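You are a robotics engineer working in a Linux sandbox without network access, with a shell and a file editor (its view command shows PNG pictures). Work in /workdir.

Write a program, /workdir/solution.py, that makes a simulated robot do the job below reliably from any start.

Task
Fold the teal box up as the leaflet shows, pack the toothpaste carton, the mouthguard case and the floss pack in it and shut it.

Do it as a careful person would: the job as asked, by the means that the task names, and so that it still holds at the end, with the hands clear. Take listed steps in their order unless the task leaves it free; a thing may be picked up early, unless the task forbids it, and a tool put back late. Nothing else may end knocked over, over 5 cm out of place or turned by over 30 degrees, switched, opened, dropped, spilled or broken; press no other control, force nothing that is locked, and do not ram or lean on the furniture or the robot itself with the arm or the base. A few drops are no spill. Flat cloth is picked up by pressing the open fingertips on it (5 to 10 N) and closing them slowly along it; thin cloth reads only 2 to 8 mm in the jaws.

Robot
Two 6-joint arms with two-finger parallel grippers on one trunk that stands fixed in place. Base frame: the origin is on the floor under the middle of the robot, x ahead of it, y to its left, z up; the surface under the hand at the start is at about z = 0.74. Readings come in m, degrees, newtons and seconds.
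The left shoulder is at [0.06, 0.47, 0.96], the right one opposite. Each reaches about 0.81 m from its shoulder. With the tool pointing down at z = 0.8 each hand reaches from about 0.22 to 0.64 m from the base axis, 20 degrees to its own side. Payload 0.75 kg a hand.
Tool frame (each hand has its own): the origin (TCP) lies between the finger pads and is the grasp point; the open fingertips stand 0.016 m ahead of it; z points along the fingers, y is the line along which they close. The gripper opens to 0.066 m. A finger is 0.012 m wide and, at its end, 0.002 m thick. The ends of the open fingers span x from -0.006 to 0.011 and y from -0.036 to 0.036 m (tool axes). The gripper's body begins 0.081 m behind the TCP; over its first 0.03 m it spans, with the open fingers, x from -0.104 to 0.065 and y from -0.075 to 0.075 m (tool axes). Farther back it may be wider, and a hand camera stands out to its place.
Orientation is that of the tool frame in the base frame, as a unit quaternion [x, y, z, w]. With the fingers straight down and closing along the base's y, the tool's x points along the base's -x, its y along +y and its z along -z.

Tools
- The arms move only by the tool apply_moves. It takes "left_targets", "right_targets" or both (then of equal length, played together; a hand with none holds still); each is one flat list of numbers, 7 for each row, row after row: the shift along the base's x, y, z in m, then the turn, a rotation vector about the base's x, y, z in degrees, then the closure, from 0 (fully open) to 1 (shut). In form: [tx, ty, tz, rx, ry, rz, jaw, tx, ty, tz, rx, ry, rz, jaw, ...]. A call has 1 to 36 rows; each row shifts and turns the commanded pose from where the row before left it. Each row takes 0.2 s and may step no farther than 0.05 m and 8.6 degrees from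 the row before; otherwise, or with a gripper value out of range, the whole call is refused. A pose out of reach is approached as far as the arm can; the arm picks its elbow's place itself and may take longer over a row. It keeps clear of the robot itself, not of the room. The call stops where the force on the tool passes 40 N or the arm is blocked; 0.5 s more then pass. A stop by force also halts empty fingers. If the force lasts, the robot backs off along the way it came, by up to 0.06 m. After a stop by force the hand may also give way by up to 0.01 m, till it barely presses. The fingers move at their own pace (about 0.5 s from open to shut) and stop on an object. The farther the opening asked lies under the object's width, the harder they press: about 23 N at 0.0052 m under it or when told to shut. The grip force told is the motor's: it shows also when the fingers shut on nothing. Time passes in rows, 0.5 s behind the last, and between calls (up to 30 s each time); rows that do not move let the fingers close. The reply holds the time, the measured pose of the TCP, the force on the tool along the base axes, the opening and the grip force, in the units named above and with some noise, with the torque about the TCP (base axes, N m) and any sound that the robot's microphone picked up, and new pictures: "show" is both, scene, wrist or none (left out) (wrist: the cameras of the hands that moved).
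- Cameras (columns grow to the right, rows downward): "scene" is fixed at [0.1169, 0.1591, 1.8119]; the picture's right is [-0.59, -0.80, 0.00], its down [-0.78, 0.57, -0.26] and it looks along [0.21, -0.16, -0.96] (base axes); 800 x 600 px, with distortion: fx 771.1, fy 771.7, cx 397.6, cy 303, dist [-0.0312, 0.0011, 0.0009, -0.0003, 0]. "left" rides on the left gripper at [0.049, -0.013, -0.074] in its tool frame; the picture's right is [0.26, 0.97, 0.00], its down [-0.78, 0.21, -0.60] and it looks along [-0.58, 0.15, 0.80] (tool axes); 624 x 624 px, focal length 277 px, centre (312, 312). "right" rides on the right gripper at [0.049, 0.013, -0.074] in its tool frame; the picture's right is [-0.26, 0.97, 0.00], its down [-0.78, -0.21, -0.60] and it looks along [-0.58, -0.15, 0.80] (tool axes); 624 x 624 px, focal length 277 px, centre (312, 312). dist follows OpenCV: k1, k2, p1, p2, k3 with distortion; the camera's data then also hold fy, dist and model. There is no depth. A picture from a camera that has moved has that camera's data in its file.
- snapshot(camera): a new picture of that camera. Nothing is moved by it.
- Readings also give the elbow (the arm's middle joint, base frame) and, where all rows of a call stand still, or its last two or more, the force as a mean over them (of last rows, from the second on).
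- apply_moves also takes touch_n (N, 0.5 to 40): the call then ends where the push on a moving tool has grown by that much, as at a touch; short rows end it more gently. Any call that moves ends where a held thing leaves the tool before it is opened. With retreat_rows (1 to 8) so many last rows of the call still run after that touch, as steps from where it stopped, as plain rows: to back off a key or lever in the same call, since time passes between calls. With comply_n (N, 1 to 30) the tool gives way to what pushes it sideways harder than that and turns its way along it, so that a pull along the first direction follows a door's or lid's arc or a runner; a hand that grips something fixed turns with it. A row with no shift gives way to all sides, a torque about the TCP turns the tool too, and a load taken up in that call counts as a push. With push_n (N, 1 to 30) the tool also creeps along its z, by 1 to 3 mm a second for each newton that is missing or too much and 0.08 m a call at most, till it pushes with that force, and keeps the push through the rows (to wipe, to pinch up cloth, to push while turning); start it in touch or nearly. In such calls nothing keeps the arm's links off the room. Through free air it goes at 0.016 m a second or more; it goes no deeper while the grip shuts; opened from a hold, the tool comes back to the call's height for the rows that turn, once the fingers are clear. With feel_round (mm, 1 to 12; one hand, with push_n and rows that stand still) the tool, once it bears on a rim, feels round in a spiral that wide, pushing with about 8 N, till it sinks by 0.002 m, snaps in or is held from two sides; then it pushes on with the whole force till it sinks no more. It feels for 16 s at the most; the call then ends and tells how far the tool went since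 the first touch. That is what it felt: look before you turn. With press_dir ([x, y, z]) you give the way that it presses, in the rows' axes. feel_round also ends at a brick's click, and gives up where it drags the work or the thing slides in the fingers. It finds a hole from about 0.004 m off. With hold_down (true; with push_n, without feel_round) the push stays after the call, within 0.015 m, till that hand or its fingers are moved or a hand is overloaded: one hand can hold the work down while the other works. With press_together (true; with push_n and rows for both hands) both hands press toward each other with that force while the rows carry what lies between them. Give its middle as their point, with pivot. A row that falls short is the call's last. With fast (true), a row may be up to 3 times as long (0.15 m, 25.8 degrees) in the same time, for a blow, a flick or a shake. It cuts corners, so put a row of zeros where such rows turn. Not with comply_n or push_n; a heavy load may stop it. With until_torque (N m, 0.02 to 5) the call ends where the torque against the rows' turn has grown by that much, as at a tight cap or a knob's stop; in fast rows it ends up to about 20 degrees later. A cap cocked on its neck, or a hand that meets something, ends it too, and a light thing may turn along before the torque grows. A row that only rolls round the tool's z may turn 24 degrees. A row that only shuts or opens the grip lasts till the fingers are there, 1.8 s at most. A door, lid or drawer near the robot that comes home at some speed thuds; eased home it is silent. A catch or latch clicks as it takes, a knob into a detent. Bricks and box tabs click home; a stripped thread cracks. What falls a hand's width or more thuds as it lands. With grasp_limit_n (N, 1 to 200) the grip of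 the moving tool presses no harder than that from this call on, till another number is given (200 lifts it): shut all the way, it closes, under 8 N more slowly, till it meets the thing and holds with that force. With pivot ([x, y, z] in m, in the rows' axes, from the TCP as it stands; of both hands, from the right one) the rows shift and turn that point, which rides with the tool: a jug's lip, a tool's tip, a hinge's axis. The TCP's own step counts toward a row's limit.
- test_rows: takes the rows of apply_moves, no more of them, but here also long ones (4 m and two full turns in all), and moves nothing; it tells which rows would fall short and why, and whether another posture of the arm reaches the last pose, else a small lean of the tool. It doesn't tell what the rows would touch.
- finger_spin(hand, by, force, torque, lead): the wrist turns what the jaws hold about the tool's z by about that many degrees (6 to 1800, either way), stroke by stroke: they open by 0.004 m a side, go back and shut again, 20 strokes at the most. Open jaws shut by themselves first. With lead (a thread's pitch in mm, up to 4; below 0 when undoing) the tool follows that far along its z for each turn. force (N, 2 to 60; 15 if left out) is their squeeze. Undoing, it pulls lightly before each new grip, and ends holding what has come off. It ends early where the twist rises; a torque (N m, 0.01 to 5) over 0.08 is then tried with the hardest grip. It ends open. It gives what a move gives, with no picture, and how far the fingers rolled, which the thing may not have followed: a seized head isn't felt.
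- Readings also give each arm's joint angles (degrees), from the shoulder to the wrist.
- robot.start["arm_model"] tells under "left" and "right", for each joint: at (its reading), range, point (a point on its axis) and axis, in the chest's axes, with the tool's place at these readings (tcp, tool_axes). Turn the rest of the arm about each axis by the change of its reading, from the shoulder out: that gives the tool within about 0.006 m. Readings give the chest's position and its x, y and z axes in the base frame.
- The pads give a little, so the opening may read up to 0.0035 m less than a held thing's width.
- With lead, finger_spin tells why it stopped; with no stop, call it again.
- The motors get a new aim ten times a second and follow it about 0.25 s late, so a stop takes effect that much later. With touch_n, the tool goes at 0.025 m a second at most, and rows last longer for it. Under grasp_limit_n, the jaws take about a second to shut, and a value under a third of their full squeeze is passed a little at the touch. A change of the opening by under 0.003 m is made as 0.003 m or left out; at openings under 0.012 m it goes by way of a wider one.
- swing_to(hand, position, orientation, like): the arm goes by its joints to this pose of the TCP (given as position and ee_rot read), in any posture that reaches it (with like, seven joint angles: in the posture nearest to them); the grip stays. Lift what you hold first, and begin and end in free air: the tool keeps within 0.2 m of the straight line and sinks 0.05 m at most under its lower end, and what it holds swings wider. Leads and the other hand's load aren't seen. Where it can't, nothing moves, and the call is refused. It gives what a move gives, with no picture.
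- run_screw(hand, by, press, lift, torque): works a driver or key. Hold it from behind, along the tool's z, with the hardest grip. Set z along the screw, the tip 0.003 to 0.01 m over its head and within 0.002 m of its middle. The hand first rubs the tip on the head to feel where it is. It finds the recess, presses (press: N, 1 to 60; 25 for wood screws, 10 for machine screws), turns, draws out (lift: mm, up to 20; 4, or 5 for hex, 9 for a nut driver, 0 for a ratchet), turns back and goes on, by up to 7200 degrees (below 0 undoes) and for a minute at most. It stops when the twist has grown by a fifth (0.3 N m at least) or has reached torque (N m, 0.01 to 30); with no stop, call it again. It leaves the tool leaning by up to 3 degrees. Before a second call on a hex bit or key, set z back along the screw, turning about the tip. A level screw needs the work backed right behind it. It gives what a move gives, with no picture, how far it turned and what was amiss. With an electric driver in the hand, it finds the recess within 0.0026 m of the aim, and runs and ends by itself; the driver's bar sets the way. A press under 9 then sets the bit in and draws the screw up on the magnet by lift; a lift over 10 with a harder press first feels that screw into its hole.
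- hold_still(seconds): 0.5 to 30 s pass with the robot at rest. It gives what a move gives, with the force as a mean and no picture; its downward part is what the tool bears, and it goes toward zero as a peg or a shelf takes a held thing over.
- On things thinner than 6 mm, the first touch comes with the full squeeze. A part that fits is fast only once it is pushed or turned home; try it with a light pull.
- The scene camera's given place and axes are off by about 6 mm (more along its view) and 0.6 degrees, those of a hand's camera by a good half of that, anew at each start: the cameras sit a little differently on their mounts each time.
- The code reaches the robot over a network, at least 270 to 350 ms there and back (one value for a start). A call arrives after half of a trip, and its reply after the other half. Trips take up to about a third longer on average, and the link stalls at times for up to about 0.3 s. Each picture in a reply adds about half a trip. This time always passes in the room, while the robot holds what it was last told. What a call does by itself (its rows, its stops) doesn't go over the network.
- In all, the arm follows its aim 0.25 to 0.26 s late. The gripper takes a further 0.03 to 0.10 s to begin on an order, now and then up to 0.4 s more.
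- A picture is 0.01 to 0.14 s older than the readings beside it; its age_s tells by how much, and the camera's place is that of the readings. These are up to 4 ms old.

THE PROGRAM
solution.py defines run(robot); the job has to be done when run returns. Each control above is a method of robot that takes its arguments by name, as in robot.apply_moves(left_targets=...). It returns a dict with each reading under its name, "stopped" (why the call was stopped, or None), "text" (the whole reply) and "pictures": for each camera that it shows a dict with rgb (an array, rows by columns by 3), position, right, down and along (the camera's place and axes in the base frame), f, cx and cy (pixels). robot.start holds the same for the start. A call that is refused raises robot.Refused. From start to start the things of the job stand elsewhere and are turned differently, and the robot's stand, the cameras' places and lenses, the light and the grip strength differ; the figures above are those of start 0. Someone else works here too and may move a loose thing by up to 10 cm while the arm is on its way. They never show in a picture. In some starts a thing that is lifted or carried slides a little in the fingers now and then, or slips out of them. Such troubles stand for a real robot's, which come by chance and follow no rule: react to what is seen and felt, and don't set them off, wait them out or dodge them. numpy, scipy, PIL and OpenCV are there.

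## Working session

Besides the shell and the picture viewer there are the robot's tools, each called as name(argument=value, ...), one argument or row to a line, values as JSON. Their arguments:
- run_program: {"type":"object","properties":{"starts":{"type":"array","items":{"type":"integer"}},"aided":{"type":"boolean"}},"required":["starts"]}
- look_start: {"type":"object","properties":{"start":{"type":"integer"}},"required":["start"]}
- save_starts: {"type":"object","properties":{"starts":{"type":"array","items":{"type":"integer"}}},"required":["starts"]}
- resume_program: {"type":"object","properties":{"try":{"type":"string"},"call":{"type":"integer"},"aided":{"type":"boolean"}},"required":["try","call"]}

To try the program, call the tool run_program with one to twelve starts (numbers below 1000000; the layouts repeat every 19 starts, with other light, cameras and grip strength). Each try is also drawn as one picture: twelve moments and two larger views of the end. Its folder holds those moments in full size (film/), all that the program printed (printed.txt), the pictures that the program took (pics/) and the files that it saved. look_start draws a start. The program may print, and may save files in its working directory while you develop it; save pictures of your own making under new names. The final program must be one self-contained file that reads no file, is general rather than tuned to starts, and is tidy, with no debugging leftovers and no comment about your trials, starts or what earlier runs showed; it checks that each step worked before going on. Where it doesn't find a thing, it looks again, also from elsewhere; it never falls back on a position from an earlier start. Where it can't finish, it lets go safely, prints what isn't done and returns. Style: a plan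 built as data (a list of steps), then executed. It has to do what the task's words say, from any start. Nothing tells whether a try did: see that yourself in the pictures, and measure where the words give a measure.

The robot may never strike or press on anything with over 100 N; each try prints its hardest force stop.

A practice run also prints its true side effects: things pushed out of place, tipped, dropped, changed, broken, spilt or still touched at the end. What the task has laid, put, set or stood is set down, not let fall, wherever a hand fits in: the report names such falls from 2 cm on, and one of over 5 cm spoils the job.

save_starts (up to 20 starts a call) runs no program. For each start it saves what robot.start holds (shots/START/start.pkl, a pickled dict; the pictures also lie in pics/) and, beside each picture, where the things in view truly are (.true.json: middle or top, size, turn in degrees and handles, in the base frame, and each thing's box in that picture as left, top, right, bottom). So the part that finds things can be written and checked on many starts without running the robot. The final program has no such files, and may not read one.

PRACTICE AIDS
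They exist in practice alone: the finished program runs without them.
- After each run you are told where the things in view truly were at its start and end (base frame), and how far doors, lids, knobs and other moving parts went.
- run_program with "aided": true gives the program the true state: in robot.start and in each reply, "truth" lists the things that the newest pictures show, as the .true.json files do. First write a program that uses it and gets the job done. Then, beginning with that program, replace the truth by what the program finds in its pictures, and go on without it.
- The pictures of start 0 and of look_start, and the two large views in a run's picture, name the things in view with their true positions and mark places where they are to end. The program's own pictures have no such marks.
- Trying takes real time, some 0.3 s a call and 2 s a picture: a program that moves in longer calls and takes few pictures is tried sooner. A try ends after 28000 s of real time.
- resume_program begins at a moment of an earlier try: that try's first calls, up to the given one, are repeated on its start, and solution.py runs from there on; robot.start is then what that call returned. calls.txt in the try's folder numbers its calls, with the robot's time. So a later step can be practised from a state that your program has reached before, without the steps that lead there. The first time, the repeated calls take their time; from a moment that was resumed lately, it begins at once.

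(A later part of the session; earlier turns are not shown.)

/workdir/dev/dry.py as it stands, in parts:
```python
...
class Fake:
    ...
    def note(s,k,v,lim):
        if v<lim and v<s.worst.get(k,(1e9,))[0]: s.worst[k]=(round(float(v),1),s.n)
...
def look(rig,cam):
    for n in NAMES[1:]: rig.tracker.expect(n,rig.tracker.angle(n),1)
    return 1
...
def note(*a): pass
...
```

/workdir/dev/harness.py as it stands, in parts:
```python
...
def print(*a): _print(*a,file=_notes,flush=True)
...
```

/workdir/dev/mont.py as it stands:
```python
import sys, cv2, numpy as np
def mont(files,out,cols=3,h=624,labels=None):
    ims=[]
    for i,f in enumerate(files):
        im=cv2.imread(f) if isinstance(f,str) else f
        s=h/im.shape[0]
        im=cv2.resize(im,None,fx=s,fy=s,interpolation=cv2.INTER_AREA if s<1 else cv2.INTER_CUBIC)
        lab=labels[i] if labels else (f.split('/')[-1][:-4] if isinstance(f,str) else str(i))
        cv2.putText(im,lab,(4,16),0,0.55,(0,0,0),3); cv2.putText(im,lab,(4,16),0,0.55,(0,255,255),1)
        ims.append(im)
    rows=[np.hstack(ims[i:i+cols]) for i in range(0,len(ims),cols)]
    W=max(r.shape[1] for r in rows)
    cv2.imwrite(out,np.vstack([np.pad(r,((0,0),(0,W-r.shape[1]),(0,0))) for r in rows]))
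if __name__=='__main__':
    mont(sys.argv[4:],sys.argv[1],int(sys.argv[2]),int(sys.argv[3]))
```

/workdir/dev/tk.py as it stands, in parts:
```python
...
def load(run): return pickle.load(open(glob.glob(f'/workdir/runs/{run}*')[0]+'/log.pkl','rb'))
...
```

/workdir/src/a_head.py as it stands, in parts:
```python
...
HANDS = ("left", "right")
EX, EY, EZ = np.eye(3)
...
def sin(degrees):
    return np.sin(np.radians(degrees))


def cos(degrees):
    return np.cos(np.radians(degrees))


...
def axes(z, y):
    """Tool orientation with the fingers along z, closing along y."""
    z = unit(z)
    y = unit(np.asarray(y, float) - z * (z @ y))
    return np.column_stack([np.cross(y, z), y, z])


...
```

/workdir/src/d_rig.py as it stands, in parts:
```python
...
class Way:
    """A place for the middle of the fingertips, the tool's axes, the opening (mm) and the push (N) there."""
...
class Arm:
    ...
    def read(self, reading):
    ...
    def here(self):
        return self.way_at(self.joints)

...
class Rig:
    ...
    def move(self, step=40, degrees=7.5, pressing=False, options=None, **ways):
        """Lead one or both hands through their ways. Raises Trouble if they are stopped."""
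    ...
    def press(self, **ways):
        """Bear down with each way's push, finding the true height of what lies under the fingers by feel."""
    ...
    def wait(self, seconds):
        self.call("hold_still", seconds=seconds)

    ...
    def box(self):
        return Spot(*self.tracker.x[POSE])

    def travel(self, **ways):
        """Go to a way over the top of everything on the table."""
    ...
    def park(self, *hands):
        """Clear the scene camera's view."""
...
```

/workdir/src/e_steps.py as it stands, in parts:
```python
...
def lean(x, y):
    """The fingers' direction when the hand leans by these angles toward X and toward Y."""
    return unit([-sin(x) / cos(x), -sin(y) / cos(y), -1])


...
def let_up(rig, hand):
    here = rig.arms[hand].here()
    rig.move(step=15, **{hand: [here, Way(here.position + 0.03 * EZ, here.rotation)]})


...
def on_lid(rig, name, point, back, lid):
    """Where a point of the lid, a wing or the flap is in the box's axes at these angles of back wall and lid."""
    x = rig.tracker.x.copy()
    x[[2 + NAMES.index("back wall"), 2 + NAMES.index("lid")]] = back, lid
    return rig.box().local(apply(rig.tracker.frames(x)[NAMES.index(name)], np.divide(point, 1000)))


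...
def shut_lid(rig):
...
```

```bash
cd /workdir && cat src/e_steps.py src/f_plan.py
```

```text
# ---------------------------------------------------------------- the steps

def lean(x, y):
    """The fingers' direction when the hand leans by these angles toward X and toward Y."""
    return unit([-sin(x) / cos(x), -sin(y) / cos(y), -1])


def find_box(rig, turns=range(-45, 46, 3)):
    """Take a clear look at the box from above, searching the table if it isn't where it was."""
    rig.park(*HANDS)
    if rig.look("scene") < 0.7:
        rig.tracker.search(rig.seen, turns)
        if rig.tracker.update(rig.seen) < 0.6:
            raise Trouble("the box is not in sight")


def get_ready(rig):
    for hand in HANDS:
        picture = Picture(hand, rig.robot.start["pictures"][hand])
        rig.tracker.mount[hand] = fit_mount(picture, rig.arms[hand].width)[0]
    rig.park(*HANDS)
    rig.tracker.x[POSE] = 0.35, 0.15, 0
    rig.tracker.search(rig.picture("scene"), range(-180, 180, 3))
    find_box(rig)


ON_BLANK = {"left": ((0, 160), axes(lean(0, 10), EX)), "right": ((0, -155), axes(lean(0, -30), -EX))}
ON_TRAY = {"left": ((0, 190), axes(lean(0, 10), EY)), "right": ((0, 0), axes(lean(0, -12), EY))}


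def slide_box(rig, goal, spots):
    """Press a fingertip of each hand on the card and draw the box to its place."""
    for _ in range(4):
        miss = goal - rig.box().pose
        if np.hypot(*miss[:2]) < 0.012 and abs(miss[2]) < 4:
            return
        start, hands = rig.box(), HANDS
        if np.linalg.norm(start((*spots["right"][0], 0), DOWN).position[:2] - SHOULDER["right"][:2]) > 0.66:
            hands, miss = ("left",), np.array([min(miss[0], 0), 0.6 * miss[1], 0])

        def ways(part, height, press=0):
            spot = Spot(*(start.pose + part * miss))
            return {hand: spot((*spots[hand][0], height), spots[hand][1], 0, -press * EZ) for hand in hands}

        rig.travel(**ways(0, 65))
        rig.follow([ways(0, 12)], step=15)
        rig.press(**ways(0, 4, 6))
        rig.follow([ways(part, 4, 6) for part in np.linspace(0, 1, int(2 + np.abs(miss * [120, 120, 0.6]).max()))]
                   + [ways(1, 4), ways(1, 30)], step=15)
        rig.tracker.x[POSE] += miss
        rig.tracker.may_have_slid(15)
        find_box(rig)
    raise Trouble("the box does not slide to its place")


@dataclass
class Flap:
    """A panel that lies flat, and how to take it: at a point of its crease, from which it reaches outward."""
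    name: str
    hand: str
    point: tuple
    outward: tuple
    width: float
    closing: int
    heel: float = 13


def rest_after(angle):
    """The angle to which a crease springs back."""
    return max(0, 0.63 * (angle - 10))


class Folder:
    """A hand astride a crease: its inner fingertip pins the card down, its outer one works the panel."""

    def __init__(self, rig, flap):
        self.rig, self.flap, self.arm = rig, flap, rig.arms[flap.hand]
        self.outward, self.point = np.array([*flap.outward, 0.0]), np.array([*flap.point, 0.0])
        self.wide, self.rest = min(OPEN, flap.width + flap.heel), rig.tracker.angle(flap.name)
        self.home = rig.box().pose

    def way(self, behind, tilt, gap, press=0, up=0, opening=None):
        """The inner fingertip so far behind the crease, and the outer one a gap from it, raised by the tilt."""
        across = cos(tilt) * self.outward + sin(tilt) * EZ
        tool = axes(sin(tilt) * self.outward - cos(tilt) * EZ, self.flap.closing * across)
        heel = self.point - (behind + 2.5) * self.outward + (max(3, -gap * sin(tilt)) + up) * EZ
        return self.rig.box()(heel + (2.5 + gap / 2) * across, tool, opening or gap, -press * EZ)

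    def go(self, *ways, **manner):
        self.rig.move(**{self.flap.hand: ways}, pressing=True, **manner)

    def anchor(self, behind):
        """Correct the box's place by the inner fingertip, which is known to be so far behind the crease."""
        box, here = self.rig.box(), self.arm.here()
        heel = here.position - self.flap.closing * here.rotation[:, 1] * (self.arm.width / 2 + 2.5) / 1000
        miss = (box.local(heel) - self.point) @ self.outward + behind + 2.5
        self.rig.tracker.x[:2] += (box.frame[:3, :3] @ self.outward)[:2] * miss / 1000

    def draw_home(self, behind, tilt, gap):
        """Undo the blank's creep by drawing it back under the inner fingertip."""
        creep = self.rig.box().pose[:2] - self.home[:2]
        if np.hypot(*creep) > 0.01:
            self.go(self.way(behind, tilt, gap, 8))
            self.rig.tracker.x[:2] -= creep
            self.go(self.way(behind - 2, tilt, gap, 8), self.way(behind, tilt, gap, 8), step=6)

    def sight(self):
        """Come down over the panel and look at it on the way."""
        hand = self.flap.hand
        self.rig.travel(**{hand: self.way(8, -5, self.wide, up=105)})
        self.rig.look(hand)
        self.rig.move(**{hand: [self.way(8, -5, self.wide, up=25 + self.flap.width * sin(self.rest))]}, step=20)
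        if self.rig.look(hand) < 0.6:
            raise Trouble(f"the {self.flap.name} is not in sight")

    def let_go(self, behind, tilt):
        """Open up, see where the card has slid to, and stand astride the panel again."""
        gap = min(OPEN, self.arm.width + 3)
        self.rig.grip(self.flap.hand, gap)
        self.go(self.way(behind, tilt, gap, up=6), self.way(behind, tilt, max(gap, 45), up=6), step=12)
        self.rig.tracker.expect(self.flap.name, self.rest, 12)
        self.rig.tracker.may_have_slid(12)
        self.rig.look("scene")
        self.go(self.way(4, tilt, OPEN, up=6), self.way(4, 0, OPEN, up=6), step=12)
        note(self.rig, f"rest {self.rest:.0f}")

    def stroke(self, top):
        """Pinch the panel by its edge and tip it up for as long as the pinch holds."""
        start, wide, length = self.rest, self.wide, self.flap.width * cos(self.rest)
        behind, low, level = wide - length, -np.degrees(5.5 / wide), -np.degrees(2.1 / wide)
        self.go(self.way(behind - 5, low, OPEN, up=5), self.way(behind - 5, low, wide, up=3), self.way(behind - 5, low, wide),
                self.way(behind - 5, low, wide, 4), self.way(behind + 4, low, wide, 4), step=6)
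        self.anchor(behind)
        self.go(self.way(behind + 2, level, wide, 4))
        self.draw_home(behind + 2, level, wide)
        pin, pinch = (20, 12) if start < 2 else (17, 8)
        self.go(self.way(behind + 2, level, wide, pin))
        self.rig.grip(self.flap.hand, length - 10, pinch)
        gap = self.arm.width + 1.5
        behind = gap - length
        self.anchor(behind)
        line = f"w {self.arm.width:.1f}"
        for tilt in (t for t in (2, 8, 11, 14, 17, 24, 33, 42) if t <= top):
            self.go(self.way(behind + 5 + tilt / 8, tilt, gap, pin - tilt / 12, opening=length - 10), degrees=1.5 if tilt < 20 else 3)
            line += f" {tilt}:{self.arm.width:.0f}/{self.arm.squeeze:.0f}"
            if self.arm.squeeze < 2.5:
                break
            self.rest = max(self.rest, rest_after(start + 1.2 * tilt + 2 - 0.7 * (gap - self.arm.width - 3)))
        note(self.rig, line)
        self.let_go(behind + 5 + tilt / 8 + (self.arm.width - gap) / 2, tilt)

    def raise_edge(self, enough, top):
        """Stroke the panel until a stroke has begun from a high enough angle."""
        for _ in range(6):
            start = self.rest
            self.stroke(top)
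            if start >= enough:
                return
        raise Trouble(f"the {self.flap.name} does not lift")

    def sweep(self, behind, path):
        """Pin the card and lead the outer finger along a path of tilts and gaps."""
        self.rig.tracker.expect(self.flap.name, 75, 15)
        self.go(self.way(behind, 3, OPEN, up=4), step=12)
        self.rig.press(**{self.flap.hand: self.way(behind, 3, OPEN, 8)})
        self.draw_home(behind, 3, OPEN)
        for tilt, gap in path:
            self.go(self.way(behind, tilt, gap, 15, opening=self.arm.opening), degrees=5)
            if gap != self.arm.opening:
                self.rig.grip(self.flap.hand, gap, 14)
            if self.arm.width > max(gap + 8, 30):
                raise Trouble(f"the fingers jam on the {self.flap.name}")
            note(self.rig, f"sweep {tilt},{gap}:{self.arm.width:.0f}/{self.arm.squeeze:.0f}")
        self.rig.wait(1)
        gap = self.arm.width + 3
        self.rig.grip(self.flap.hand, gap)
        self.go(self.way(behind, tilt, gap, 10), self.way(behind, tilt / 2, 40, 10), self.way(behind, 0, OPEN, 6),
                self.way(behind, 0, OPEN, up=5), step=8)
        self.arm.settle()
        self.rig.tracker.may_have_slid(15)


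def measure(rig, name, low=0, high=120):
    """The angle of a crease as the scene camera sees it."""
    find_box(rig)
    angles = np.arange(low, high + 1, 2.0)
    scores = rig.tracker.scan(rig.seen, name, angles)
    angle = np.median(angles[scores > scores.max() - 3])
    rig.tracker.expect(name, angle, 3)
    note(rig, f"measured {name} {angle}")
    return angle


def fold_up(rig, flap, goal, behind):
    """Raise a flat panel and bend it so far over that it rests at the goal."""
    if rig.tracker.doubt(flap.name) > 8 and measure(rig, flap.name) < 55:
        rig.tracker.expect(flap.name, 10, 12)
    folder = Folder(rig, flap)
    if folder.rest >= goal:
        return
    folder.sight()
    if folder.rest < 55:
        folder.raise_edge(18, 42)
        folder.sweep(8, [(0, OPEN), (0, 44), (0, 26), (0, 7), (46, 7)])
        rig.look("scene")
    folder.sweep(behind, [(15, OPEN), (20, 45), (35, 30), (42, 18), (42, 5)])
    for ear in (name for name in NAMES if PANELS[name][0] == flap.name):
        rig.tracker.expect(ear, -5, 5)
    if measure(rig, flap.name) < goal:
        rig.tracker.expect(flap.name, rig.tracker.angle(flap.name), 10)
        raise Trouble(f"the {flap.name} does not stand up")


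FAR_SIDE = Flap("far side", "left", (86.5, 35), (1, 0), 53, 1)
NEAR_SIDE = Flap("near side", "left", (-86.5, 35), (-1, 0), 53, -1)


def hold_down(rig, hand, point, tool, press=10):
    """Pin the card with shut fingers until let_up."""
    box = rig.box()
    rig.travel(**{hand: box((*point, 70), tool, 0)})
    rig.look(hand)
    box = rig.box()
    rig.move(step=15, **{hand: [box((*point, 12), tool, 0)]})
    rig.press(**{hand: box((*point, 4), tool, 0, -press * EZ)})


def let_up(rig, hand):
    here = rig.arms[hand].here()
    rig.move(step=15, **{hand: [here, Way(here.position + 0.03 * EZ, here.rotation)]})


def turn_ear(rig, hand, name, goal):
    """Take the ear between the fingers from above and turn it about its crease."""
    tracker, index = rig.tracker, NAMES.index(name)
    sx, sy = np.sign(PANELS[name][3][0])

    def way(angle, up=0, opening=None):
        x = tracker.x.copy()
        x[2 + index], x[2 + PARENT[index]] = angle, np.interp(angle, (50, 110), (81, 88))
        frame = tracker.frames(x)[index]
        tool = frame[:3, :3] @ axes(-sx * EX, -sy * EZ)
        return Way(apply(frame, np.array([sx * 120, sy * 120, 0]) / 1000) + up * EZ / 1000, tool, opening)

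    start = max(0, tracker.angle(name))
    rig.travel(**{hand: way(start, 90, 50)})
    rig.look(hand)
    rig.move(**{hand: [way(start, 31)]})
    if rig.look(hand) < 0.6:
        raise Trouble(f"the {name} is not in sight")
    rig.move(step=15, pressing=True, **{hand: [way(start, 31, 36), way(start)]})
    tracker.expect(name, 88, 12)
    rig.grip(hand, 0, 20)
    if not 1.2 < rig.arms[hand].width < 6:
        raise Trouble(f"the {name} is not between the fingers")
    rig.move(step=12, pressing=True, **{hand: [way(angle) for angle in np.linspace(start, goal, 20)]})
    rig.wait(2)
    rig.move(step=12, pressing=True, **{hand: [way(angle) for angle in np.linspace(goal, 90, 8)]})
    rig.grip(hand, 24)
    rig.move(step=20, **{hand: [way(90, 45)]})
    note(rig, "let go")
    tracker.expect(PANELS[name][0], 84, 4)
    tracker.may_have_slid(5)


def fold_ears(rig, end):
    hand, holder, point = ("right", "left", (0, 200)) if end == "front" else ("left", "right", (0, -165))
    names = [f"{side} {end} ear" for side in ("far", "near")]
    for attempt in range(3):
        for name in names:
            if rig.tracker.doubt(name) > 8:
                measure(rig, name, -10, 130)
        todo = [name for name in names if rig.tracker.angle(name) < 76]
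        if not todo:
            return
        hold_down(rig, holder, point, axes(lean(0, 20 * np.sign(point[1])), EY))
        for name in todo:
            turn_ear(rig, hand, name, 168)
        let_up(rig, holder)
    raise Trouble(f"the {end} ears do not stay in")


INNER_WALL = Flap("inner wall", "right", (0, -136.4), (0, -1), 50.3, -1, heel=11)


def lift_inner_wall(rig):
    folder = Folder(rig, INNER_WALL)
    folder.sight()
    folder.raise_edge(20, 42)
    rig.park("right")


def astride_front(rig, y, z, gap, slant):
    """The right hand at the front wall, its inner fingertip at y and z."""
    across = np.array([0, cos(slant), sin(slant)])
    return rig.box()(np.array([ROLL_X, y, z]) - across * gap / 2, axes(lean(0, -slant), across), gap)


def roll_front_wall(rig):
    hold_down(rig, "left", (0, 42), axes(lean(0, 40), EY), 14)
    rig.travel(right=astride_front(rig, -205, 60, 0, 45))
    rig.look("right")
    rig.move(step=12, right=[astride_front(rig, -205, 7, 0, 45)])
    arm = rig.arms["right"]
    rig.grip("right", 0, 15)
    for place in ROLL:
        way = astride_front(rig, *place)
        rig.lead("right", way, 6)
        note(rig, f"{place} w={arm.width:.0f}/{arm.squeeze:.0f} lag={(1000*(way.position-arm.here().position)[1:]).round()} P={arm.push[1:].round()} F={arm.force.round()}")
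    rig.move(step=15, left=[rig.arms["left"].here(), rig.box()((0, 100, 75), axes(lean(0, 40), EY))])
    rig.grip("right", 0)
    note(rig, f"squeezed w={arm.width:.1f} f={arm.squeeze}")
    rig.grip("right", 12)
    for name, angle in (("front wall", 90), ("wall top", 57), ("inner wall", 120), ("near side", 88), ("far side", 88),
                        ("near front ear", 90), ("far front ear", 90)):
        rig.tracker.expect(name, angle, 2)
    rig.tracker.may_have_slid(5)


def click_tabs(rig):
    """Press on the top of the rolled wall while the right hand lines its tabs up with their slots."""
    def way(z, press=0, y=-70.5):
        return rig.box()((-62, y, z), axes(lean(-20, 15), EX), 0, -press * EZ)

    clicks = rig.clicks
    rig.travel(left=way(120, y=30))
    for z in (110, 78):
        rig.move(step=20, left=[way(z)])
        rig.look("left")
    rig.move(step=6, left=[way(64)])
    rig.press(left=way(59, 6))
    for squeeze, press in ((10, 19), (16, 22), (6, 22)):
        rig.grip("right", 0, squeeze)
        rig.move(pressing=True, left=[way(56, press)])
        rig.grip("right", 12)
        rig.move(pressing=True, left=[way(55, 24)])
        rig.wait(1)
        rig.move(pressing=True, left=[way(57, 6)])
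        note(rig, "pressed")
        if rig.clicks > clicks:
            break
    let_up(rig, "left")
    rig.move(left=[way(120, y=30)])
    rig.grip("right", 50)
    rig.move(step=20, right=[astride_front(rig, -48, 75, 50, 0)])
    if rig.clicks == clicks:
        raise Trouble("the tabs do not click in")
    for name in NAMES[1:3] + ["near front ear", "far front ear", "front wall", "wall top", "inner wall"]:
        rig.tracker.expect(name, 90, 0.7)
    rig.tracker.may_have_slid(8)
    find_box(rig)


FLAP = Flap("flap", "left", (0, 273.1), (0, 1), 45.5, 1)
FAR_WING = Flap("far wing", "left", (82.2, 198), (1, 0), 45.2, 1)
NEAR_WING = Flap("near wing", "left", (-82.2, 198), (-1, 0), 45.2, -1)


def on_lid(rig, name, point, back, lid):
    """Where a point of the lid, a wing or the flap is in the box's axes at these angles of back wall and lid."""
    x = rig.tracker.x.copy()
    x[[2 + NAMES.index("back wall"), 2 + NAMES.index("lid")]] = back, lid
    return rig.box().local(apply(rig.tracker.frames(x)[NAMES.index(name)], np.divide(point, 1000)))


def raise_back_wall(rig):
    """Lift the lid by a wing until the back wall stands."""
    def way(back, lid, up=0, opening=None):
        point = on_lid(rig, "near wing", (-112, 196, 0), back, lid)
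        return rig.box()(point + up * EZ, axes(lean(0, -0.15 * (back + lid)), -EX), opening)

    hold_down(rig, "right", (45, 15), axes(lean(0, -20), EY))
    rig.travel(left=way(0, 0, 75, 40))
    rig.look("left")
    rig.move(step=20, left=[way(0, 0, 32)])
    rig.look("left")
    rig.move(step=15, pressing=True, left=[way(0, 0)])
    rig.grip("left", 0, 7)
    if not 1.2 < rig.arms["left"].width < 6:
        raise Trouble("the wing is not between the fingers")
    for angles in ((15, 5), (35, 12), (55, 14), (70, 14), (82, 12), (68, 10), (48, 6)):
        rig.move(step=15, pressing=True, left=[way(*angles)])
        note(rig, f"{angles} w={rig.arms['left'].width:.1f}")
    rig.grip("left", 30)
    note(rig, "opened")
    rig.move(step=20, left=[way(48, 6, 60)])
    let_up(rig, "right")
    rig.tracker.expect("back wall", 38, 7)
    rig.tracker.expect("lid", 0, 5)
    find_box(rig)


def shut_lid(rig):
    def way(back, lid, slant, press=0):
        return rig.box()(on_lid(rig, "lid", (-25, 252, -1.5), back, lid), axes(lean(0, slant), EY), 0, -press * EZ)

    def pin(z, press=0):
        return rig.box()((45, -75, z), axes(lean(0, -40), EY), 0, -press * EZ)

    rig.travel(right=pin(100))
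    rig.look("right")
    rig.move(step=15, right=[pin(64)])
    rig.press(right=pin(57, 8))
    start = way(20, 0, 55)
    rig.travel(left=Way(start.position + [0, 0.07, 0.02], start.rotation, 0))
    rig.move(left=[start])
    for place in ((45, 5, 55), (65, 15, 55), (78, 30, 50), (84, 45, 45), (87, 58, 40), (87, 68, 35), (87, 74, 35), (88, 80, 30), (90, 86, 30), (90, 90, 30)):
        rig.move(step=12, pressing=True, left=[way(*place)], options={"show": "both"})
        note(rig, f"{place} F={rig.arms['left'].force.round()}")
    for press in (5, 10, 15, 20):
        rig.move(step=12, pressing=True, left=[way(90, 90, 30, press)])
        note(rig, f"{press} F={rig.arms['left'].force.round()}")
    let_up(rig, "left")
    note(rig, "up")
    rig.move(left=[way(90, 50, 30)])
    note(rig, "up")
    let_up(rig, "right")
    rig.park(*HANDS)


ROLL_X = 50
ROLL = [(-174, 8, 0, 45), (-160, 22, 0, 45), (-148, 45, 0, 45), (-125, 68, 0, 45), (-100, 80, 0, 45), (-100, 80, 48, 45),
        (-72, 82, 48, 45), (-47, 76, 48, 45), (-35, 58, 48, 25), (-30, 42, 49, 8), (-31, 32, 47, 0), (-37, 22, 41, 0), (-46, 14, 32, 0), (-58, 14, 20, 0)]


def back_off(rig):
    """Take the load off the hands, loosen their hold and draw them back."""
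    for hand, arm in rig.arms.items():
        here = arm.here()
        if here.position[2] < TABLE + 0.11:
            try:
                rig.move(**{hand: [here]})
                rig.grip(hand, min(OPEN, arm.width + 8) if arm.width > 1.5 else 0)
                rig.move(step=12, **{hand: [Way(here.position - 0.07 * here.rotation[:, 2], here.rotation)]})
            except Trouble:
                arm.settle()
    rig.tracker.may_have_slid(15)


PLAN = [
    (get_ready,),
    (slide_box, (0.345, 0.13, 0), ON_BLANK),
    (fold_up, FAR_SIDE, 74, 28),
    (slide_box, (0.405, 0.13, 8), ON_BLANK),
    (fold_up, NEAR_SIDE, 74, 28),
    (slide_box, (0.355, 0.045, 0), ON_BLANK),
    (fold_ears, "back"),
    (slide_box, (0.345, -0.015, 0), ON_BLANK),
    (fold_ears, "front"),
    (lift_inner_wall,),
    (roll_front_wall,),
    (click_tabs,),
    (slide_box, (0.345, -0.04, 0), ON_TRAY),
    (fold_up, FLAP, 90, 38),
    (fold_up, FAR_WING, 85, 30),
    (slide_box, (0.405, -0.04, 0), ON_TRAY),
    (fold_up, NEAR_WING, 85, 30),
    (slide_box, (0.35, 0.005, 0), ON_TRAY),
    (raise_back_wall,),
    (shut_lid,),
]
```

```bash
cd /workdir && cat dev/harness.py dev/build.py dev/n.sh dev/f.py dev/c.py dev/pic.py dev/dry.py dev/cl.py; ls runs runs/046* runs/046*/* | head -120
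```

```text
# ---- dev harness
import pickle, base64, copy, zlib, traceback
_notes=open('notes.txt','w')
_print=print
def print(*a): _print(*a,file=_notes,flush=True)
np.set_printoptions(precision=3, suppress=True, linewidth=200)
TRUE={'left side':'near side','right side':'far side','left front ear':'near front ear','right front ear':'far front ear','left back ear':'near back ear','right back ear':'far back ear','front wall':'front wall','wall top':'wall top','inner wall':'inner wall','back wall':'back wall','lid':'lid','left lid wing':'near wing','right lid wing':'far wing','lid flap':'flap'}
SHORT=dict(zip(NAMES[1:],'ns fs nfe ffe nbe fbe front top inner back lid nw fw flap'.split()))
def truth_of(things):
    T={t['name']:t for t in things}
    ang={TRUE[n[9:]]:t['now'] for n,t in T.items() if n[9:] in TRUE}
    b=T.get('teal box')
    return (np.array([*b['centre'][:2],b['yaw'],b['tilt']]) if b else None),ang
def state_of(rig):
    return copy.deepcopy(dict(tracker=rig.tracker.__dict__,arms={h:{k:v for k,v in a.__dict__.items() if k!='tracker'} for h,a in rig.arms.items()},
        rest={k:v for k,v in rig.__dict__.items() if k not in('robot','tracker','arms','reply','log','marks','calls','seen','known')}))
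def restore(rig,st):
    rig.tracker.__dict__.update(st['tracker']); rig.__dict__.update(st['rest'])
    for h,a in rig.arms.items(): a.__dict__.update(st['arms'][h])
_last={}
class DevRig(Rig):
    def __init__(s,robot):
        super().__init__(robot); s.log=[('start',robot.start,None)]; s.marks={}; s.calls=0; s.known={}
    def call(s,control,**a):
        before=state_of(s); r=super().call(control,**a); s.calls+=1; r['args']=(control,a); s.log.append((s.calls,r,before))
        txt=r['text']; s.known.update(truth_of(r.get('truth') or [])[1])
        if r.get('stopped'): print(s.calls,'STOP',r['stopped'][:150])
        if 'out of reach' in txt: print(s.calls,'REACH',txt.split('out of reach')[1].split('\n')[0][35:])
        if r.get('heard'): print(s.calls,'HEARD',r['heard'])
        return r
    def move(s,*a,**k):
        if WATCH: k['options']={**(k.get('options') or {}),'show':'wrist'} if k.get('pressing') else k.get('options')
        ok=super().move(*a,**k)
        if k.get('pressing') and WATCH and getattr(s,'loud',True):
            for h in HANDS:
                if h in k:
                    arm=s.arms[h]; print(f'  {s.calls} {h[0]} err',(s.box().frame[:3,:3].T@(arm.here().position-arm.way_at(arm.goal).position)*1000).round(1),'F',arm.force.round().astype(int),f'w={arm.width:.1f} f={s.reply[h+"_finger_force"]}',s.tell())
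        return ok
    def tell(s,est=False):
        r=s.reply
        p,a=truth_of(r.get('truth') or []); out=''; a=s.known
        if p is not None: out+=(f'd{((s.tracker.x[POSE]-p[:3])*[1000,1000,1]).round(1)}' if est else f'{p}')
        for n in NAMES[1:]:
            if n in a and (abs(a[n]-_last.get(n,0))>1.5 or est and abs(s.tracker.angle(n)-a[n])>4 and s.tracker.doubt(n)<8): out+=f' {SHORT[n]}={a[n]:.0f}'+(f'({s.tracker.angle(n):.0f})' if est and abs(s.tracker.angle(n)-a[n])>1.5 else '')
        if not est: _last.update({n:v for n,v in a.items() if abs(v-_last.get(n,0))>1.5})
        return out
def note(rig,text): 'press' in text and not WATCH or print(' ',rig.calls,text,rig.tell())
_update=Tracker.update
def run(robot):
    rig=DevRig(robot); first=0
    def update(t,p):
        sh=_update(t,p); e=rig.tell(True)
        if WATCH or sh<0.85 or '(' in e: print(f'  {rig.calls} see {p.camera} {sh:.2f}',e)
        return sh
    Tracker.update=update
    if RESUME:
        first,rig.calls,st=pickle.loads(zlib.decompress(base64.b64decode(RESUME))); restore(rig,st)
        if 'left_position' in robot.start:
            for a in rig.arms.values(): a.read(robot.start)
    try:
        for i,(f,*a) in list(enumerate(PLAN))[first:LAST]:
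            rig.marks[i]=(rig.calls,state_of(rig)); print(f"== {i} {f.__name__} call {rig.calls} t={rig.reply.get('time_s')}")
            for attempt in range(TRIES):
                try: f(rig,*a); break
                except Trouble as e:
                    print(' ',rig.calls,'TROUBLE',str(e)[:80],[t.name for t in traceback.extract_tb(e.__traceback__)][1:4],rig.tell())
                    if attempt==TRIES-1: return
                    back_off(rig)
        rig.marks[i+1]=(rig.calls,state_of(rig)); print(f"== {i+1} END call {rig.calls}",rig.tracker.x[POSE])
    except Exception: traceback.print_exc(file=_notes,limit=-2); _notes.flush()
    finally:
        pickle.dump(rig.marks,open('marks.pkl','wb')); pickle.dump(rig.log,open('log.pkl','wb'))
"""build.py [--from RUN STEP [AS]] [--last N] [--watch]"""
import sys,glob,pickle,zlib,base64
a=sys.argv[1:]; src=''.join(open(f).read() for f in sorted(glob.glob('/workdir/src/?_*.py')))
res=None
if '--from' in a:
    i=a.index('--from'); d=sorted(glob.glob(f'/workdir/runs/{a[i+1]}*'))[0]; k=int(a[i+2]); calls,st=pickle.load(open(d+'/marks.pkl','rb'))[k]
    if len(a)>i+3 and a[i+3].isdigit(): k=int(a[i+3])
    res=base64.b64encode(zlib.compress(pickle.dumps((k,calls,st)))).decode(); print('resume',d.split('/')[-1],'call',calls)
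last=int(a[a.index('--last')+1]) if '--last' in a else None
open('/workdir/solution.py','w').write(src+f'\nRESUME={res!r}\nLAST={last}\nWATCH={"--watch" in a}\nTRIES={1 if "--once" in a else 3}\n'+open('/workdir/dev/harness.py').read())
#!/bin/bash
# n.sh [run] : notes of a run (default the last), without box poses
r=${1:-$(ls -d /workdir/runs/* | tail -1 | sed 's/.*\/\([0-9]*\)_.*/\1/')}
for d in /workdir/runs/$r*; do echo "## $(basename $d)"; sed -E 's/\[ *0\.[0-9]+ +-?0\.[0-9]+ +-?[0-9]+\. +0\. +\]//; s/ +/ /g; s/\[ /[/g' $d/notes.txt | cut -c1-${W:-130}; done
"""f.py run first last hand: per call width, finger force, true angles"""
import sys,glob,pickle,numpy as np
np.set_printoptions(precision=1,suppress=True,linewidth=200)
L=pickle.load(open(sorted(glob.glob(f'/workdir/runs/{sys.argv[1]}*'))[0]+'/log.pkl','rb')); h=sys.argv[4]; want=sys.argv[5].split(',')
for n,r,st in L[1:]:
    if int(sys.argv[2])<=n<=int(sys.argv[3]) and h+'_grip_width' in r:
        T={t['name'][9:]:t.get('now') for t in r.get('truth') or []}
        print(n,f"w={r[h+'_grip_width']*1000:.1f} f={r[h+'_finger_force']}",'p',np.array(r[h+'_position'])*1000,'F',np.round(r[h+'_contact_force']),[T.get(k) for k in want])
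"""c.py run first last [hand]: calls in brief"""
import sys,glob,pickle,numpy as np
np.set_printoptions(precision=3,suppress=True,linewidth=200)
L=pickle.load(open(sorted(glob.glob(f'/workdir/runs/{sys.argv[1]}*'))[0]+'/log.pkl','rb'))
for n,r,st in L[1:]:
    if int(sys.argv[2])<=n<=int(sys.argv[3]):
        c,a=r['args']
        for h in ('left','right'):
            if h+'_targets' in a:
                T=np.reshape(a[h+'_targets'],(-1,7))
                print(n,h[0],len(T),'rows p',np.array(r[h+'_position']),'q',np.round(np.delete(r[h+'_joint angles'],2)).astype(int),'F',np.round(r[h+'_contact_force']).astype(int),'w',round(r[h+'_grip_width']*1000,1),(r['stopped'] or '')[:45])
                if len(sys.argv)>4: print((T*[1000,1000,1000,1,1,1,1]).round(1)[:int(sys.argv[4])])
"""pic.py cols height  run:call:cam[:l,t,r,b] ...  (cam l/r/s; run may be left out to repeat)"""
import sys,glob,pickle,cv2,numpy as np
sys.path.insert(0,'/workdir/dev')
from mont import mont
import os
if os.path.exists('/workdir/v/a.png'): os.remove('/workdir/v/a.png')
logs={};ims=[];labs=[];run=None;crop={}
for a in sys.argv[3:]:
    p=a.split(':'); run=p[0] or run; cam={'l':'left','r':'right','s':'scene'}[p[2]]
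    if run not in logs: logs[run]=pickle.load(open(sorted(glob.glob(f'/workdir/runs/{run}*'))[0]+'/log.pkl','rb'))
    if len(p)>3: crop[cam]=[int(v) for v in p[3].split(',')]
    for n in p[1].split(','):
        r=[e for e in logs[run] if str(e[0])==n][0][1]; im=r['pictures'][cam]['rgb'][...,::-1]
        if cam in crop: c=crop[cam]; im=im[c[1]:c[3],c[0]:c[2]]
        ims.append(im.copy()); labs.append(f'{run} {n}')
mont(ims,'/workdir/v/a.png',int(sys.argv[1]),int(sys.argv[2]),labs)
"""kinematic dry run: perfect robot, no pictures; reports limits and clearances"""
import sys,glob,itertools
for f in sorted(glob.glob('/workdir/src/?_*.py')): exec(open(f).read())
np.set_printoptions(precision=3, suppress=True, linewidth=200)
BOXES=[(-35,35,-75,75,-111,-78),(-30,30,-38,38,-150,-111),(-125,-30,-25,25,-150,-85),(30,67,-28,28,-105,-72),(-35,35,-35,35,-235,-150)]
def cloud():
    P=[]
    for b in BOXES:
        g=np.array(list(itertools.product(*[np.linspace(b[2*i],b[2*i+1],max(2,int((b[2*i+1]-b[2*i])/12)+1)) for i in range(3)])))
        P.append(g[np.any([(g[:,i]==b[2*i])|(g[:,i]==b[2*i+1]) for i in range(3)],0)])
    return np.vstack(P)/1000
BODY=cloud()
from scipy.spatial import cKDTree
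class Fake:
    class Refused(Exception): pass
    def __init__(s):
        s.q={'left':np.array([-51.8,16.3,78.8,0,85.5,-51.8]),'right':np.array([29,16.6,81.3,0,82.8,28.9])}; s.w={h:0.066 for h in HANDS}; s.t=0; s.worst={}; s.start=s.rep(); s.tag=''
    def rep(s):
        r={"truth":None,"heard":"click","stopped":None,'text':'','time_s':s.t}
        for h in HANDS:
            r[h+'_joint angles']=np.insert(s.q[h]*JOINT_SIGN[h],2,0); r[h+'_position']=forward(h,s.q[h])[0][:3,3]; r[h+'_grip_width']=max(s.w[h],0.003); r[h+'_contact_force']=[0,0,0]; r[h+'_finger_force']=10
        return r
    def note(s,k,v,lim):
        if v<lim and v<s.worst.get(k,(1e9,))[0]: s.worst[k]=(round(float(v),1),s.n)
    n=0; hold=None
    def apply_moves(s,left_targets=None,right_targets=None,**kw):
        T={h:np.reshape(v,(-1,7)) for h,v in zip(HANDS,(left_targets,right_targets)) if v is not None}; s.n+=1
        for i in range(len(next(iter(T.values())))):
            s.t+=0.2
            for h in T:
                f=nudged(forward(h,s.q[h])[0],T[h][i,:6]); q=inverse(h,f,s.q[h]); s.note(h[0]+' jump',-np.abs(q-s.q[h]).max(),-20); s.q[h]=q; s.w[h]=s.w[h] if kw.get('grasp_limit_n') in (8,12) or (s.hold==T[h][i,6]) else 0.066*(1-T[h][i,6]); s.hold=T[h][i,6] if kw.get('grasp_limit_n') in (8,12) or s.hold==T[h][i,6] else None
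                for j in range(6): s.note(f'{h[0]} q{j+1}',min(q[j]-JOINT_LOW[j],JOINT_HIGH[j]-q[j]),4)
                s.note(h[0]+' sing',abs(q[4]),12)
            P={h:apply(forward(h,s.q[h])[0],BODY) for h in HANDS}
            s.note('hands',cKDTree(P['left']).query(P['right'])[0].min()*1000,40)
            A={h:np.linspace(*forward(h,s.q[h])[2][[2,3]],12) for h in HANDS}
            s.note('forearm',min(cKDTree(P[a]).query(A[b])[0].min() for a,b in (HANDS,HANDS[::-1]))*1000-40,40)
            F=s.rig.tracker.frames()
            for h in T:
                p=P[h]; s.note(h[0]+' table',(p[:,2].min()-TABLE)*1000,15)
                s.note(h[0]+' plate',np.maximum(p[:,0]-0.18,p[:,2]-0.833).min()*1000,15)
                s.note(h[0]+' leaflet',((0.51-p[:,0])*cos(31)+(p[:,2]-TABLE)*sin(31)).min()*1000,15)
                for k in range(1,15):
                    if F[k][2,2]<0.95 or F[k][2,3]>TABLE+0.01:
                        l=(p-F[k][:3,3])@F[k][:3,:3]; s.note(f'{h[0]} {NAMES[k]}',(l@PLANES[k,:,:3].T-PLANES[k,:,3]).max(1).min()*1000,10)
        s.t+=0.85
        if kw.get('grasp_limit_n')==14 and right_targets and right_targets[-1]==1: s.w['right']=0.009
        return s.rep()
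    def hold_still(s,seconds): s.t+=seconds; return s.rep()
STIFFNESS=STIFFNESS*1e6; DEAD_BAND=DEAD_BAND*0; SAG=SAG*0
def look(rig,cam):
    for n in NAMES[1:]: rig.tracker.expect(n,rig.tracker.angle(n),1)
    return 1
Rig.look=look
def find_box(rig,*a,**k): rig.park(*HANDS); look(rig,0)
def note(*a): pass
def truth_of(a): return None,{}
def measure(rig,name,*a):
    rig.park(*HANDS); rig.tracker.expect(name,90,1); return 120
Rig.press=lambda s,**w: s.move(step=4,pressing=True,**{h:[v] for h,v in w.items()})
fake=Fake(); rig=Rig(fake); fake.rig=rig; rig.tracker.x[POSE]=0.35,0.2,-20
def go(steps,quiet=0):
    for i,(f,*a) in enumerate(steps):
        fake.worst={}; fake.n=0
        if f is get_ready: rig.park(*HANDS)
        else: f(rig,*a)
        if i>=quiet: print(i,f.__name__,getattr(a[0],'name','') if a else '',f't={fake.t:.0f}',fake.worst)
if __name__=='__main__': go(PLAN,int(sys.argv[1]) if len(sys.argv)>1 else 0)
import sys,glob,itertools
src=open('/workdir/dev/dry.py').read().split('class Fake')[0]; exec(src)
def body(hand,way,q0):
    tool=placed(way.rotation,way.position-way.rotation@FINGERTIP); q=inverse(hand,tool,q0); f=forward(hand,q)
    links=f[2][[2,3]]
    return apply(f[0],BODY),q,np.linalg.norm(f[0][:3,3]-tool[:3,3])*1000
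QL=np.array([-51.8,16.3,78.8,0,85.5,-51.8]);QR=np.array([29,16.6,81.3,0,82.8,28.9])
def gap(a,b): return cKDTree(a).query(b)[0].min()*1000
runs/046_start0/calls.txt
runs/046_start0/film.png
runs/046_start0/log.pkl
runs/046_start0/marks.pkl
runs/046_start0/notes.txt
runs/046_start0/printed.txt
runs/046_start0/solution.py

runs:
002_start14
003_start1
004_start17
004_start21
005_start1
006_start17
007_start17
008_start17
009_start17
010_start17
011_start17
012_start17
013_start17
014_start17
015_start17
016_start17
017_start0
017_start3
017_start5
018_start3
019_start3
020_start0
020_start1
020_start12
021_start0
021_start9
022_start0
022_start1
022_start12
023_start0
023_start1
023_start12
024_start1
024_start12
025_start0
025_start1
025_start12
026_start0
026_start12
027_start0
027_start17
028_start0
028_start1
028_start4
029_start1
029_start4
030_start1
030_start4
031_start0
031_start1
031_start17
032_start0
032_start12
032_start17
033_start0
034_start0
035_start0
036_start0
037_start0
038_start0
039_start0
040_start0
041_start0
042_start0
043_start0
044_start0
045_start0
046_start0

runs/046_start0:
calls.txt
film
film.png
log.pkl
marks.pkl
notes.txt
pics
printed.txt
solution.py

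runs/046_start0/film:
00_1197s.png
01_1198s.png
02_1230s.png
03_1278s.png
04_1296s.png
05_1301s.png
06_1303s.png
07_1307s.png
08_1309s.png
09_1310s.png
10_1313s.png
11_1317s.png

runs/046_start0/pics:
707_scene.json
707_scene.png
714_scene.json
714_scene.png
721_scene.json
721_scene.png
723_right.json
723_right.png
728_left.json
728_left.png
730_left.json
730_left.png
745_scene.json
745_scene.png
747_right.json
747_right.png
```

View /workdir/start0/pics/000_scene.png

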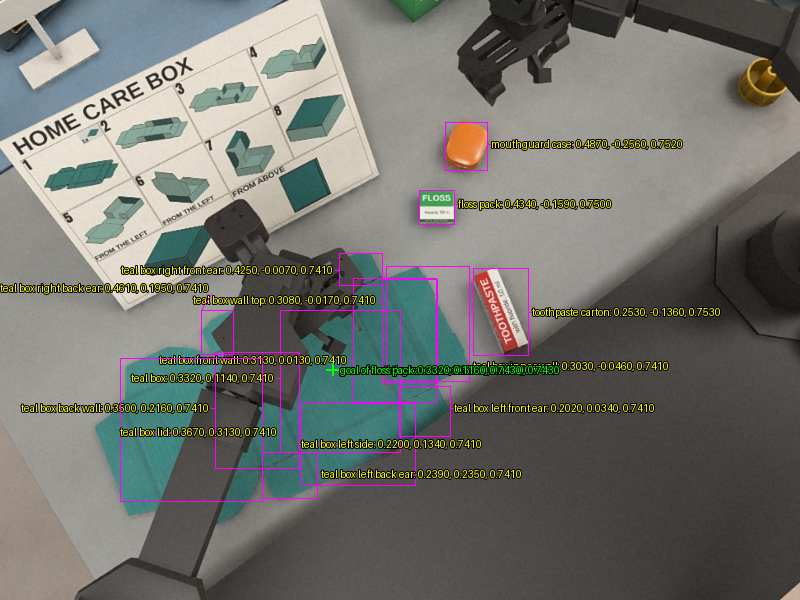

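```bash
cd /workdir && W=170 dev/n.sh 046; python3 - <<'E'
import pickle
L=pickle.load(open('/workdir/runs/046_start0/log.pkl','rb'))
for n,r,st in L[::-1]:
    if r.get('truth') and len(r['truth'])>12:
        print(n)
        for t in r['truth']:
            if 'teal' not in t['name'] or t['name'] in('teal box','teal box lid'): print(t)
        break
print(L[-1][1].keys())
E
python3 dev/pic.py 3 420 046:685,687:s:150,150,600,560 046:687:r
```

```text
## 046_start0
== 17 slide_box call 636 t=1197.5
 643 see scene 0.94 d[3.8 4.5 -0.3] ns=89 fs=89 nbe=79 fbe=78 front=90 top=86(90) inner=94(90) nw=91 fw=91(93) flap=96(98)
 650 see scene 0.98 d[3.5 4.1 -0.1] ns=89 fs=89 nbe=79 fbe=78 front=90 top=86(90) inner=94(90) nw=91 fw=91(93) flap=96(98)
== 18 raise_back_wall call 650 t=None
 652 see right 1.00 d[3.6 4. -0.1] ns=89 fs=89 nbe=79 fbe=78 front=90 top=86(90) inner=94(90) nw=91 fw=91(93) flap=96(98)
 657 see left 0.92 d[2.6 2. -0.1] ns=89 fs=89 nbe=79 fbe=78 front=90 top=86(90) inner=94(90) nw=91 fw=91(93) flap=96(98)
 659 see left 0.92 d[2.6 1. -0.1] ns=89 fs=89 nbe=79 fbe=78 front=90 top=86(90) inner=94(90) nw=91 fw=91(93) flap=96(98)
 662 (15, 5) w=2.7 ns=89 fs=89 nbe=79 fbe=78 front=90 top=86 inner=94 back=16 lid=3 nw=91 fw=91 flap=96
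 663 (35, 12) w=2.7 [0.358 0.003 2. 1. ] top=80 inner=99 back=23 lid=24 nw=89
 664 (55, 14) w=2.6 nbe=86 fbe=86 top=77 inner=102 back=50 lid=17 nw=91
 665 (70, 14) w=2.8 back=64 lid=14
 666 (82, 12) w=2.9 nbe=88 fbe=88 back=73 lid=11 flap=98
667 STOP stopped in row 3 (left hand): the held thing left the tool; the commanded pose is now the measured one
 668 (68, 10) w=0.1 nbe=79 fbe=79 back=19
 669 (48, 6) w=0.1 
 670 opened 
 674 see scene 0.82 d[1. 0.2 -0.1] top=77(90) inner=102(90) back=19(30) lid=10(-6)
== 19 shut_lid call 674 t=None
 676 see right 0.88 d[1. 0.2 -0.1] top=77(90) inner=102(90) back=19(29) lid=10(-4)
 682 (45, 5, 55) F=[0. 2. -11.] nfe=91 back=23 lid=37
 683 (65, 15, 55) F=[-0. 2. -7.] fbe=86 lid=42
 684 (78, 30, 50) F=[-8. 9. 1.] nbe=88 back=66 lid=46
 685 (84, 45, 45) F=[-7. 11. 3.] back=77 lid=54
 686 (87, 58, 40) F=[-9. 11. 2.] nbe=89 back=86 lid=57
 687 (87, 68, 35) F=[-9. 12. 2.] back=90 lid=62 flap=97
 688 (87, 74, 35) F=[-8. 12. 3.] lid=68
 689 (88, 80, 30) F=[-13. 22. 12.] [0.359 0.005 2. 1. ] lid=70
 690 (90, 86, 30) F=[-14. 24. 22.] [0.36 0.002 4. 5. ] top=81 inner=98
 691 (90, 90, 30) F=[-5. 10. 28.] [0.36 0.002 4. 7. ] top=88 inner=92
 692 5 F=[-4. 9. 33.] [0.36 0.002 5. 7. ] top=90 inner=90
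693 STOP stopped in row 1 (left hand): the force on the tool passed its limit at 40 N (the readings are from after the stop); the commanded pose is now the mea
 693 TROUBLE stopped in row 1 (left hand): the force on the tool passed its limit at 40 N (th ['shut_lid', 'move', 'move'] 
693
{'name': 'teal box', 'centre': [0.358, -0.004, 0.742], 'size': [0.173, 0.153, 0.003], 'yaw': 8.0, 'tilt': 0, 'foot_top_z': [0.74, 0.743]}
{'name': 'toothpaste carton', 'centre': [0.224, -0.175, 0.753], 'size': [0.118, 0.034, 0.027], 'yaw': -57.0, 'tilt': 0, 'foot_top_z': [0.74, 0.767]}
{'name': 'mouthguard case', 'centre': [0.497, -0.268, 0.752], 'size': [0.07, 0.056, 0.025], 'yaw': 121.0, 'tilt': 0, 'foot_top_z': [0.74, 0.765]}
{'name': 'floss pack', 'centre': [0.447, -0.23, 0.75], 'size': [0.05, 0.046, 0.02], 'yaw': -52.0, 'tilt': 0, 'foot_top_z': [0.74, 0.76]}
{'name': 'teal box lid', 'centre': [0.356, 0.004, 0.819], 'moves': 'turns', 'axis': [0.99, 0.14, 0.0], 'pivot': [0.347, 0.071, 0.795], 'now': 70.0, 'shut_open': [90.0, 0.0]}
dict_keys(['stopped', 'text', 'time_s', 'left_position', 'left_ee_rot', 'left_contact_force', 'left_moment', 'left_grip_width', 'left_finger_force', 'left_joint angles', 'left_elbow', 'right_position', 'right_ee_rot', 'right_contact_force', 'right_moment', 'right_grip_width', 'right_finger_force', 'right_joint angles', 'right_elbow', "left joints allow a turn about the tool's z of", 'chest position', 'chest axes', 'stops so far', 'stopped in row 1 (left hand)', 'truth', 'pictures', 'args'])Traceback (most recent call last):
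  File "/workdir/dev/pic.py", line 13, in <module>
    r=[e for e in logs[run] if str(e[0])==n][0][1]; im=r['pictures'][cam]['rgb'][...,::-1]
                                                       ~~~~~~~~~~~~~^^^^^
KeyError: 'right'
```

View /workdir/v/a.png

```text
The path /workdir/v/a.png does not exist. Please provide a valid path.
```

```bash
cd /workdir && python3 - <<'E'
s=open('src/e_steps.py').read()
a=s.index('def shut_lid'); b=s.index('ROLL_X = 50')
new='''def shut_lid(rig):
    def way(back, lid, slant, press=0):
        return rig.box()(on_lid(rig, "lid", (-25, 252, -1.5), back, lid), axes(lean(0, slant), EY), 0, -press * EZ)

    def pin(z, press=0, gap=0, y=-73.5):
        across = np.array([0, cos(40), sin(40)])
        return rig.box()(np.array([45, y, z]) + across * (gap / 2 + 2.5), axes(lean(0, -40), EY), gap, -press * EZ)

    def push(*places):
        for place in places:
            rig.move(step=12, pressing=True, left=[way(*place)], options={"show": "both"})
            lag = (way(*place).position - rig.arms["left"].here().position) * 1000
            note(rig, f"{place} F={rig.arms['left'].force.round()} lag={lag.round()}")

    rig.travel(right=pin(100))
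    rig.look("right")
    rig.move(step=15, right=[pin(64)])
    rig.press(right=pin(56, 8))
    start = way(20, 0, 55)
    rig.travel(left=Way(start.position + [0, 0.07, 0.02], start.rotation, 0))
    rig.move(left=[start])
    push((45, 5, 55), (65, 15, 55), (78, 30, 50), (84, 45, 45), (87, 58, 40), (88, 68, 35), (89, 73, 35))
    rig.move(step=4, pressing=True, right=[pin(56, 8, 15)], options={"show": "both"})
    note(rig, "horn")
    push((90, 76, 35), (90, 79, 35))
    rig.move(step=8, right=[pin(56, 4), pin(60), pin(75, y=-110)], options={"show": "both"})
    note(rig, "away")
    push((90, 84, 30), (90, 90, 30), (90, 90, 30, 5), (90, 90, 30, 10), (90, 90, 30, 15))
    let_up(rig, "left")
    rig.look("scene")
    note(rig, "up")
    rig.park(*HANDS)
    rig.wait(5)
    rig.look("scene")
    note(rig, "end")


'''
open('src/e_steps.py','w').write(s[:a]+new+s[b:])
E
python3 dev/dry.py 18; python3 dev/build.py --from 046 19 --once
```

```text
18 raise_back_wall  t=840 {'hands': (26.1, 12), 'forearm': (36.8, 12)}
19 shut_lid  t=888 {'l flap': (6.9, 8), 'hands': (24.6, 15)}
resume 046_start0 call 674
```

resume_program(
  try="046_start0",
  call=674,
  aided=true,
)

```text
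start 0: the program ran to its end; ended at 1304 s after 11 calls; force stops 1, the hardest at 40 N; side effects: wj kit roll is still touched; wj kit flap is still touched; picture: runs/047_start0/film.png
truly, at the start (base frame, m): teal box middle [0.332, 0.114, 0.741], turned -10.0 degrees; toothpaste carton middle [0.253, -0.136, 0.753], turned -16.0 degrees; teal box inside top [0.332, 0.116, 0.743], turned -10.0 degrees; mouthguard case middle [0.487, -0.256, 0.752], turned 124.0 degrees; floss pack middle [0.434, -0.159, 0.75], turned -126.0 degrees; teal box back wall middle [0.35, 0.216, 0.741], turned to -0.0 degrees (shut 90.0, open 0.0); teal box front wall middle [0.313, 0.013, 0.741], turned to -0.0 degrees (shut 90.0, open 0.0); teal box left side middle [0.22, 0.134, 0.741], turned to -0.0 degrees (shut 90.0, open 0.0); teal box right side middle [0.443, 0.094, 0.741], turned to -0.0 degrees (shut 90.0, open 0.0); teal box wall top middle [0.308, -0.017, 0.741], turned to -0.0 degrees (shut 90.0, open 0.0); teal box left back ear middle [0.239, 0.235, 0.741], turned to 0.0 degrees (shut 90.0, open 0.0); teal box right back ear middle [0.461, 0.195, 0.741], turned to 0.0 degrees (shut 90.0, open 0.0); teal box left front ear middle [0.202, 0.034, 0.741], turned to -0.0 degrees (shut 90.0, open 0.0); teal box right front ear middle [0.425, -0.007, 0.741], turned to -0.0 degrees (shut 90.0, open 0.0); teal box inner wall middle [0.303, -0.046, 0.741], turned to -0.0 degrees (shut 90.0, open 0.0); teal box lid middle [0.367, 0.313, 0.741], turned to 0.0 degrees (shut 90.0, open 0.0)
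truly, at the end (base frame, m): teal box middle [0.363, 0.0, 0.757], turned 4.0 degrees; toothpaste carton middle [0.224, -0.175, 0.753], turned -57.0 degrees; teal box inside top [0.363, 0.002, 0.759], turned 4.0 degrees; mouthguard case middle [0.497, -0.268, 0.752], turned 121.0 degrees; floss pack middle [0.447, -0.23, 0.75], turned -52.0 degrees; teal box lid flap middle [0.364, -0.022, 0.909], turned to 97.1 degrees (shut 90.0, open 0.0); teal box wall top middle [0.369, -0.082, 0.794], turned to 86.1 degrees (shut 90.0, open 0.0); teal box front wall middle [0.369, -0.08, 0.768], turned to 89.9 degrees (shut 90.0, open 0.0); teal box inner wall middle [0.368, -0.073, 0.77], turned to 93.1 degrees (shut 90.0, open 0.0); teal box lid middle [0.36, 0.041, 0.875], turned to 61.9 degrees (shut 90.0, open 0.0); teal box right side middle [0.45, 0.001, 0.783], turned to 89.0 degrees (shut 90.0, open 0.0); teal box left lid wing middle [0.279, 0.019, 0.863], turned to 91.0 degrees (shut 90.0, open 0.0); teal box right lid wing middle [0.442, 0.031, 0.863], turned to 91.1 degrees (shut 90.0, open 0.0); teal box right back ear middle [0.42, 0.056, 0.796], turned to 120.6 degrees (shut 90.0, open 0.0); teal box left back ear middle [0.297, 0.047, 0.796], turned to 120.7 degrees (shut 90.0, open 0.0); teal box left side middle [0.276, -0.012, 0.783], turned to 89.0 degrees (shut 90.0, open 0.0)
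truly, parts that move: teal box back wall turns from 90 (shut) to 0 (open) degrees: -0 at the start, -0 to 73.2 on the way, 18.9 at the end; teal box front wall turns from 90 (shut) to 0 (open) degrees: -0 at the start, -0 to 90.6 on the way, 89.9 at the end; teal box left side turns from 90 (shut) to 0 (open) degrees: -0 at the start, -0 to 89.2 on the way, 89 at the end; teal box right side turns from 90 (shut) to 0 (open) degrees: -0 at the start, -0 to 89.2 on the way, 89 at the end; teal box wall top turns from 90 (shut) to 0 (open) degrees: -0 at the start, -0 to 86.1 on the way, 86.1 at the end; teal box left back ear turns from 90 (shut) to 0 (open) degrees: 0 at the start, 0 to 120.7 on the way, 120.7 at the end; teal box right back ear turns from 90 (shut) to 0 (open) degrees: 0 at the start, 0 to 120.6 on the way, 120.6 at the end; teal box left front ear turns from 90 (shut) to 0 (open) degrees: -0 at the start, -0 to 90.8 on the way, 90.6 at the end
```

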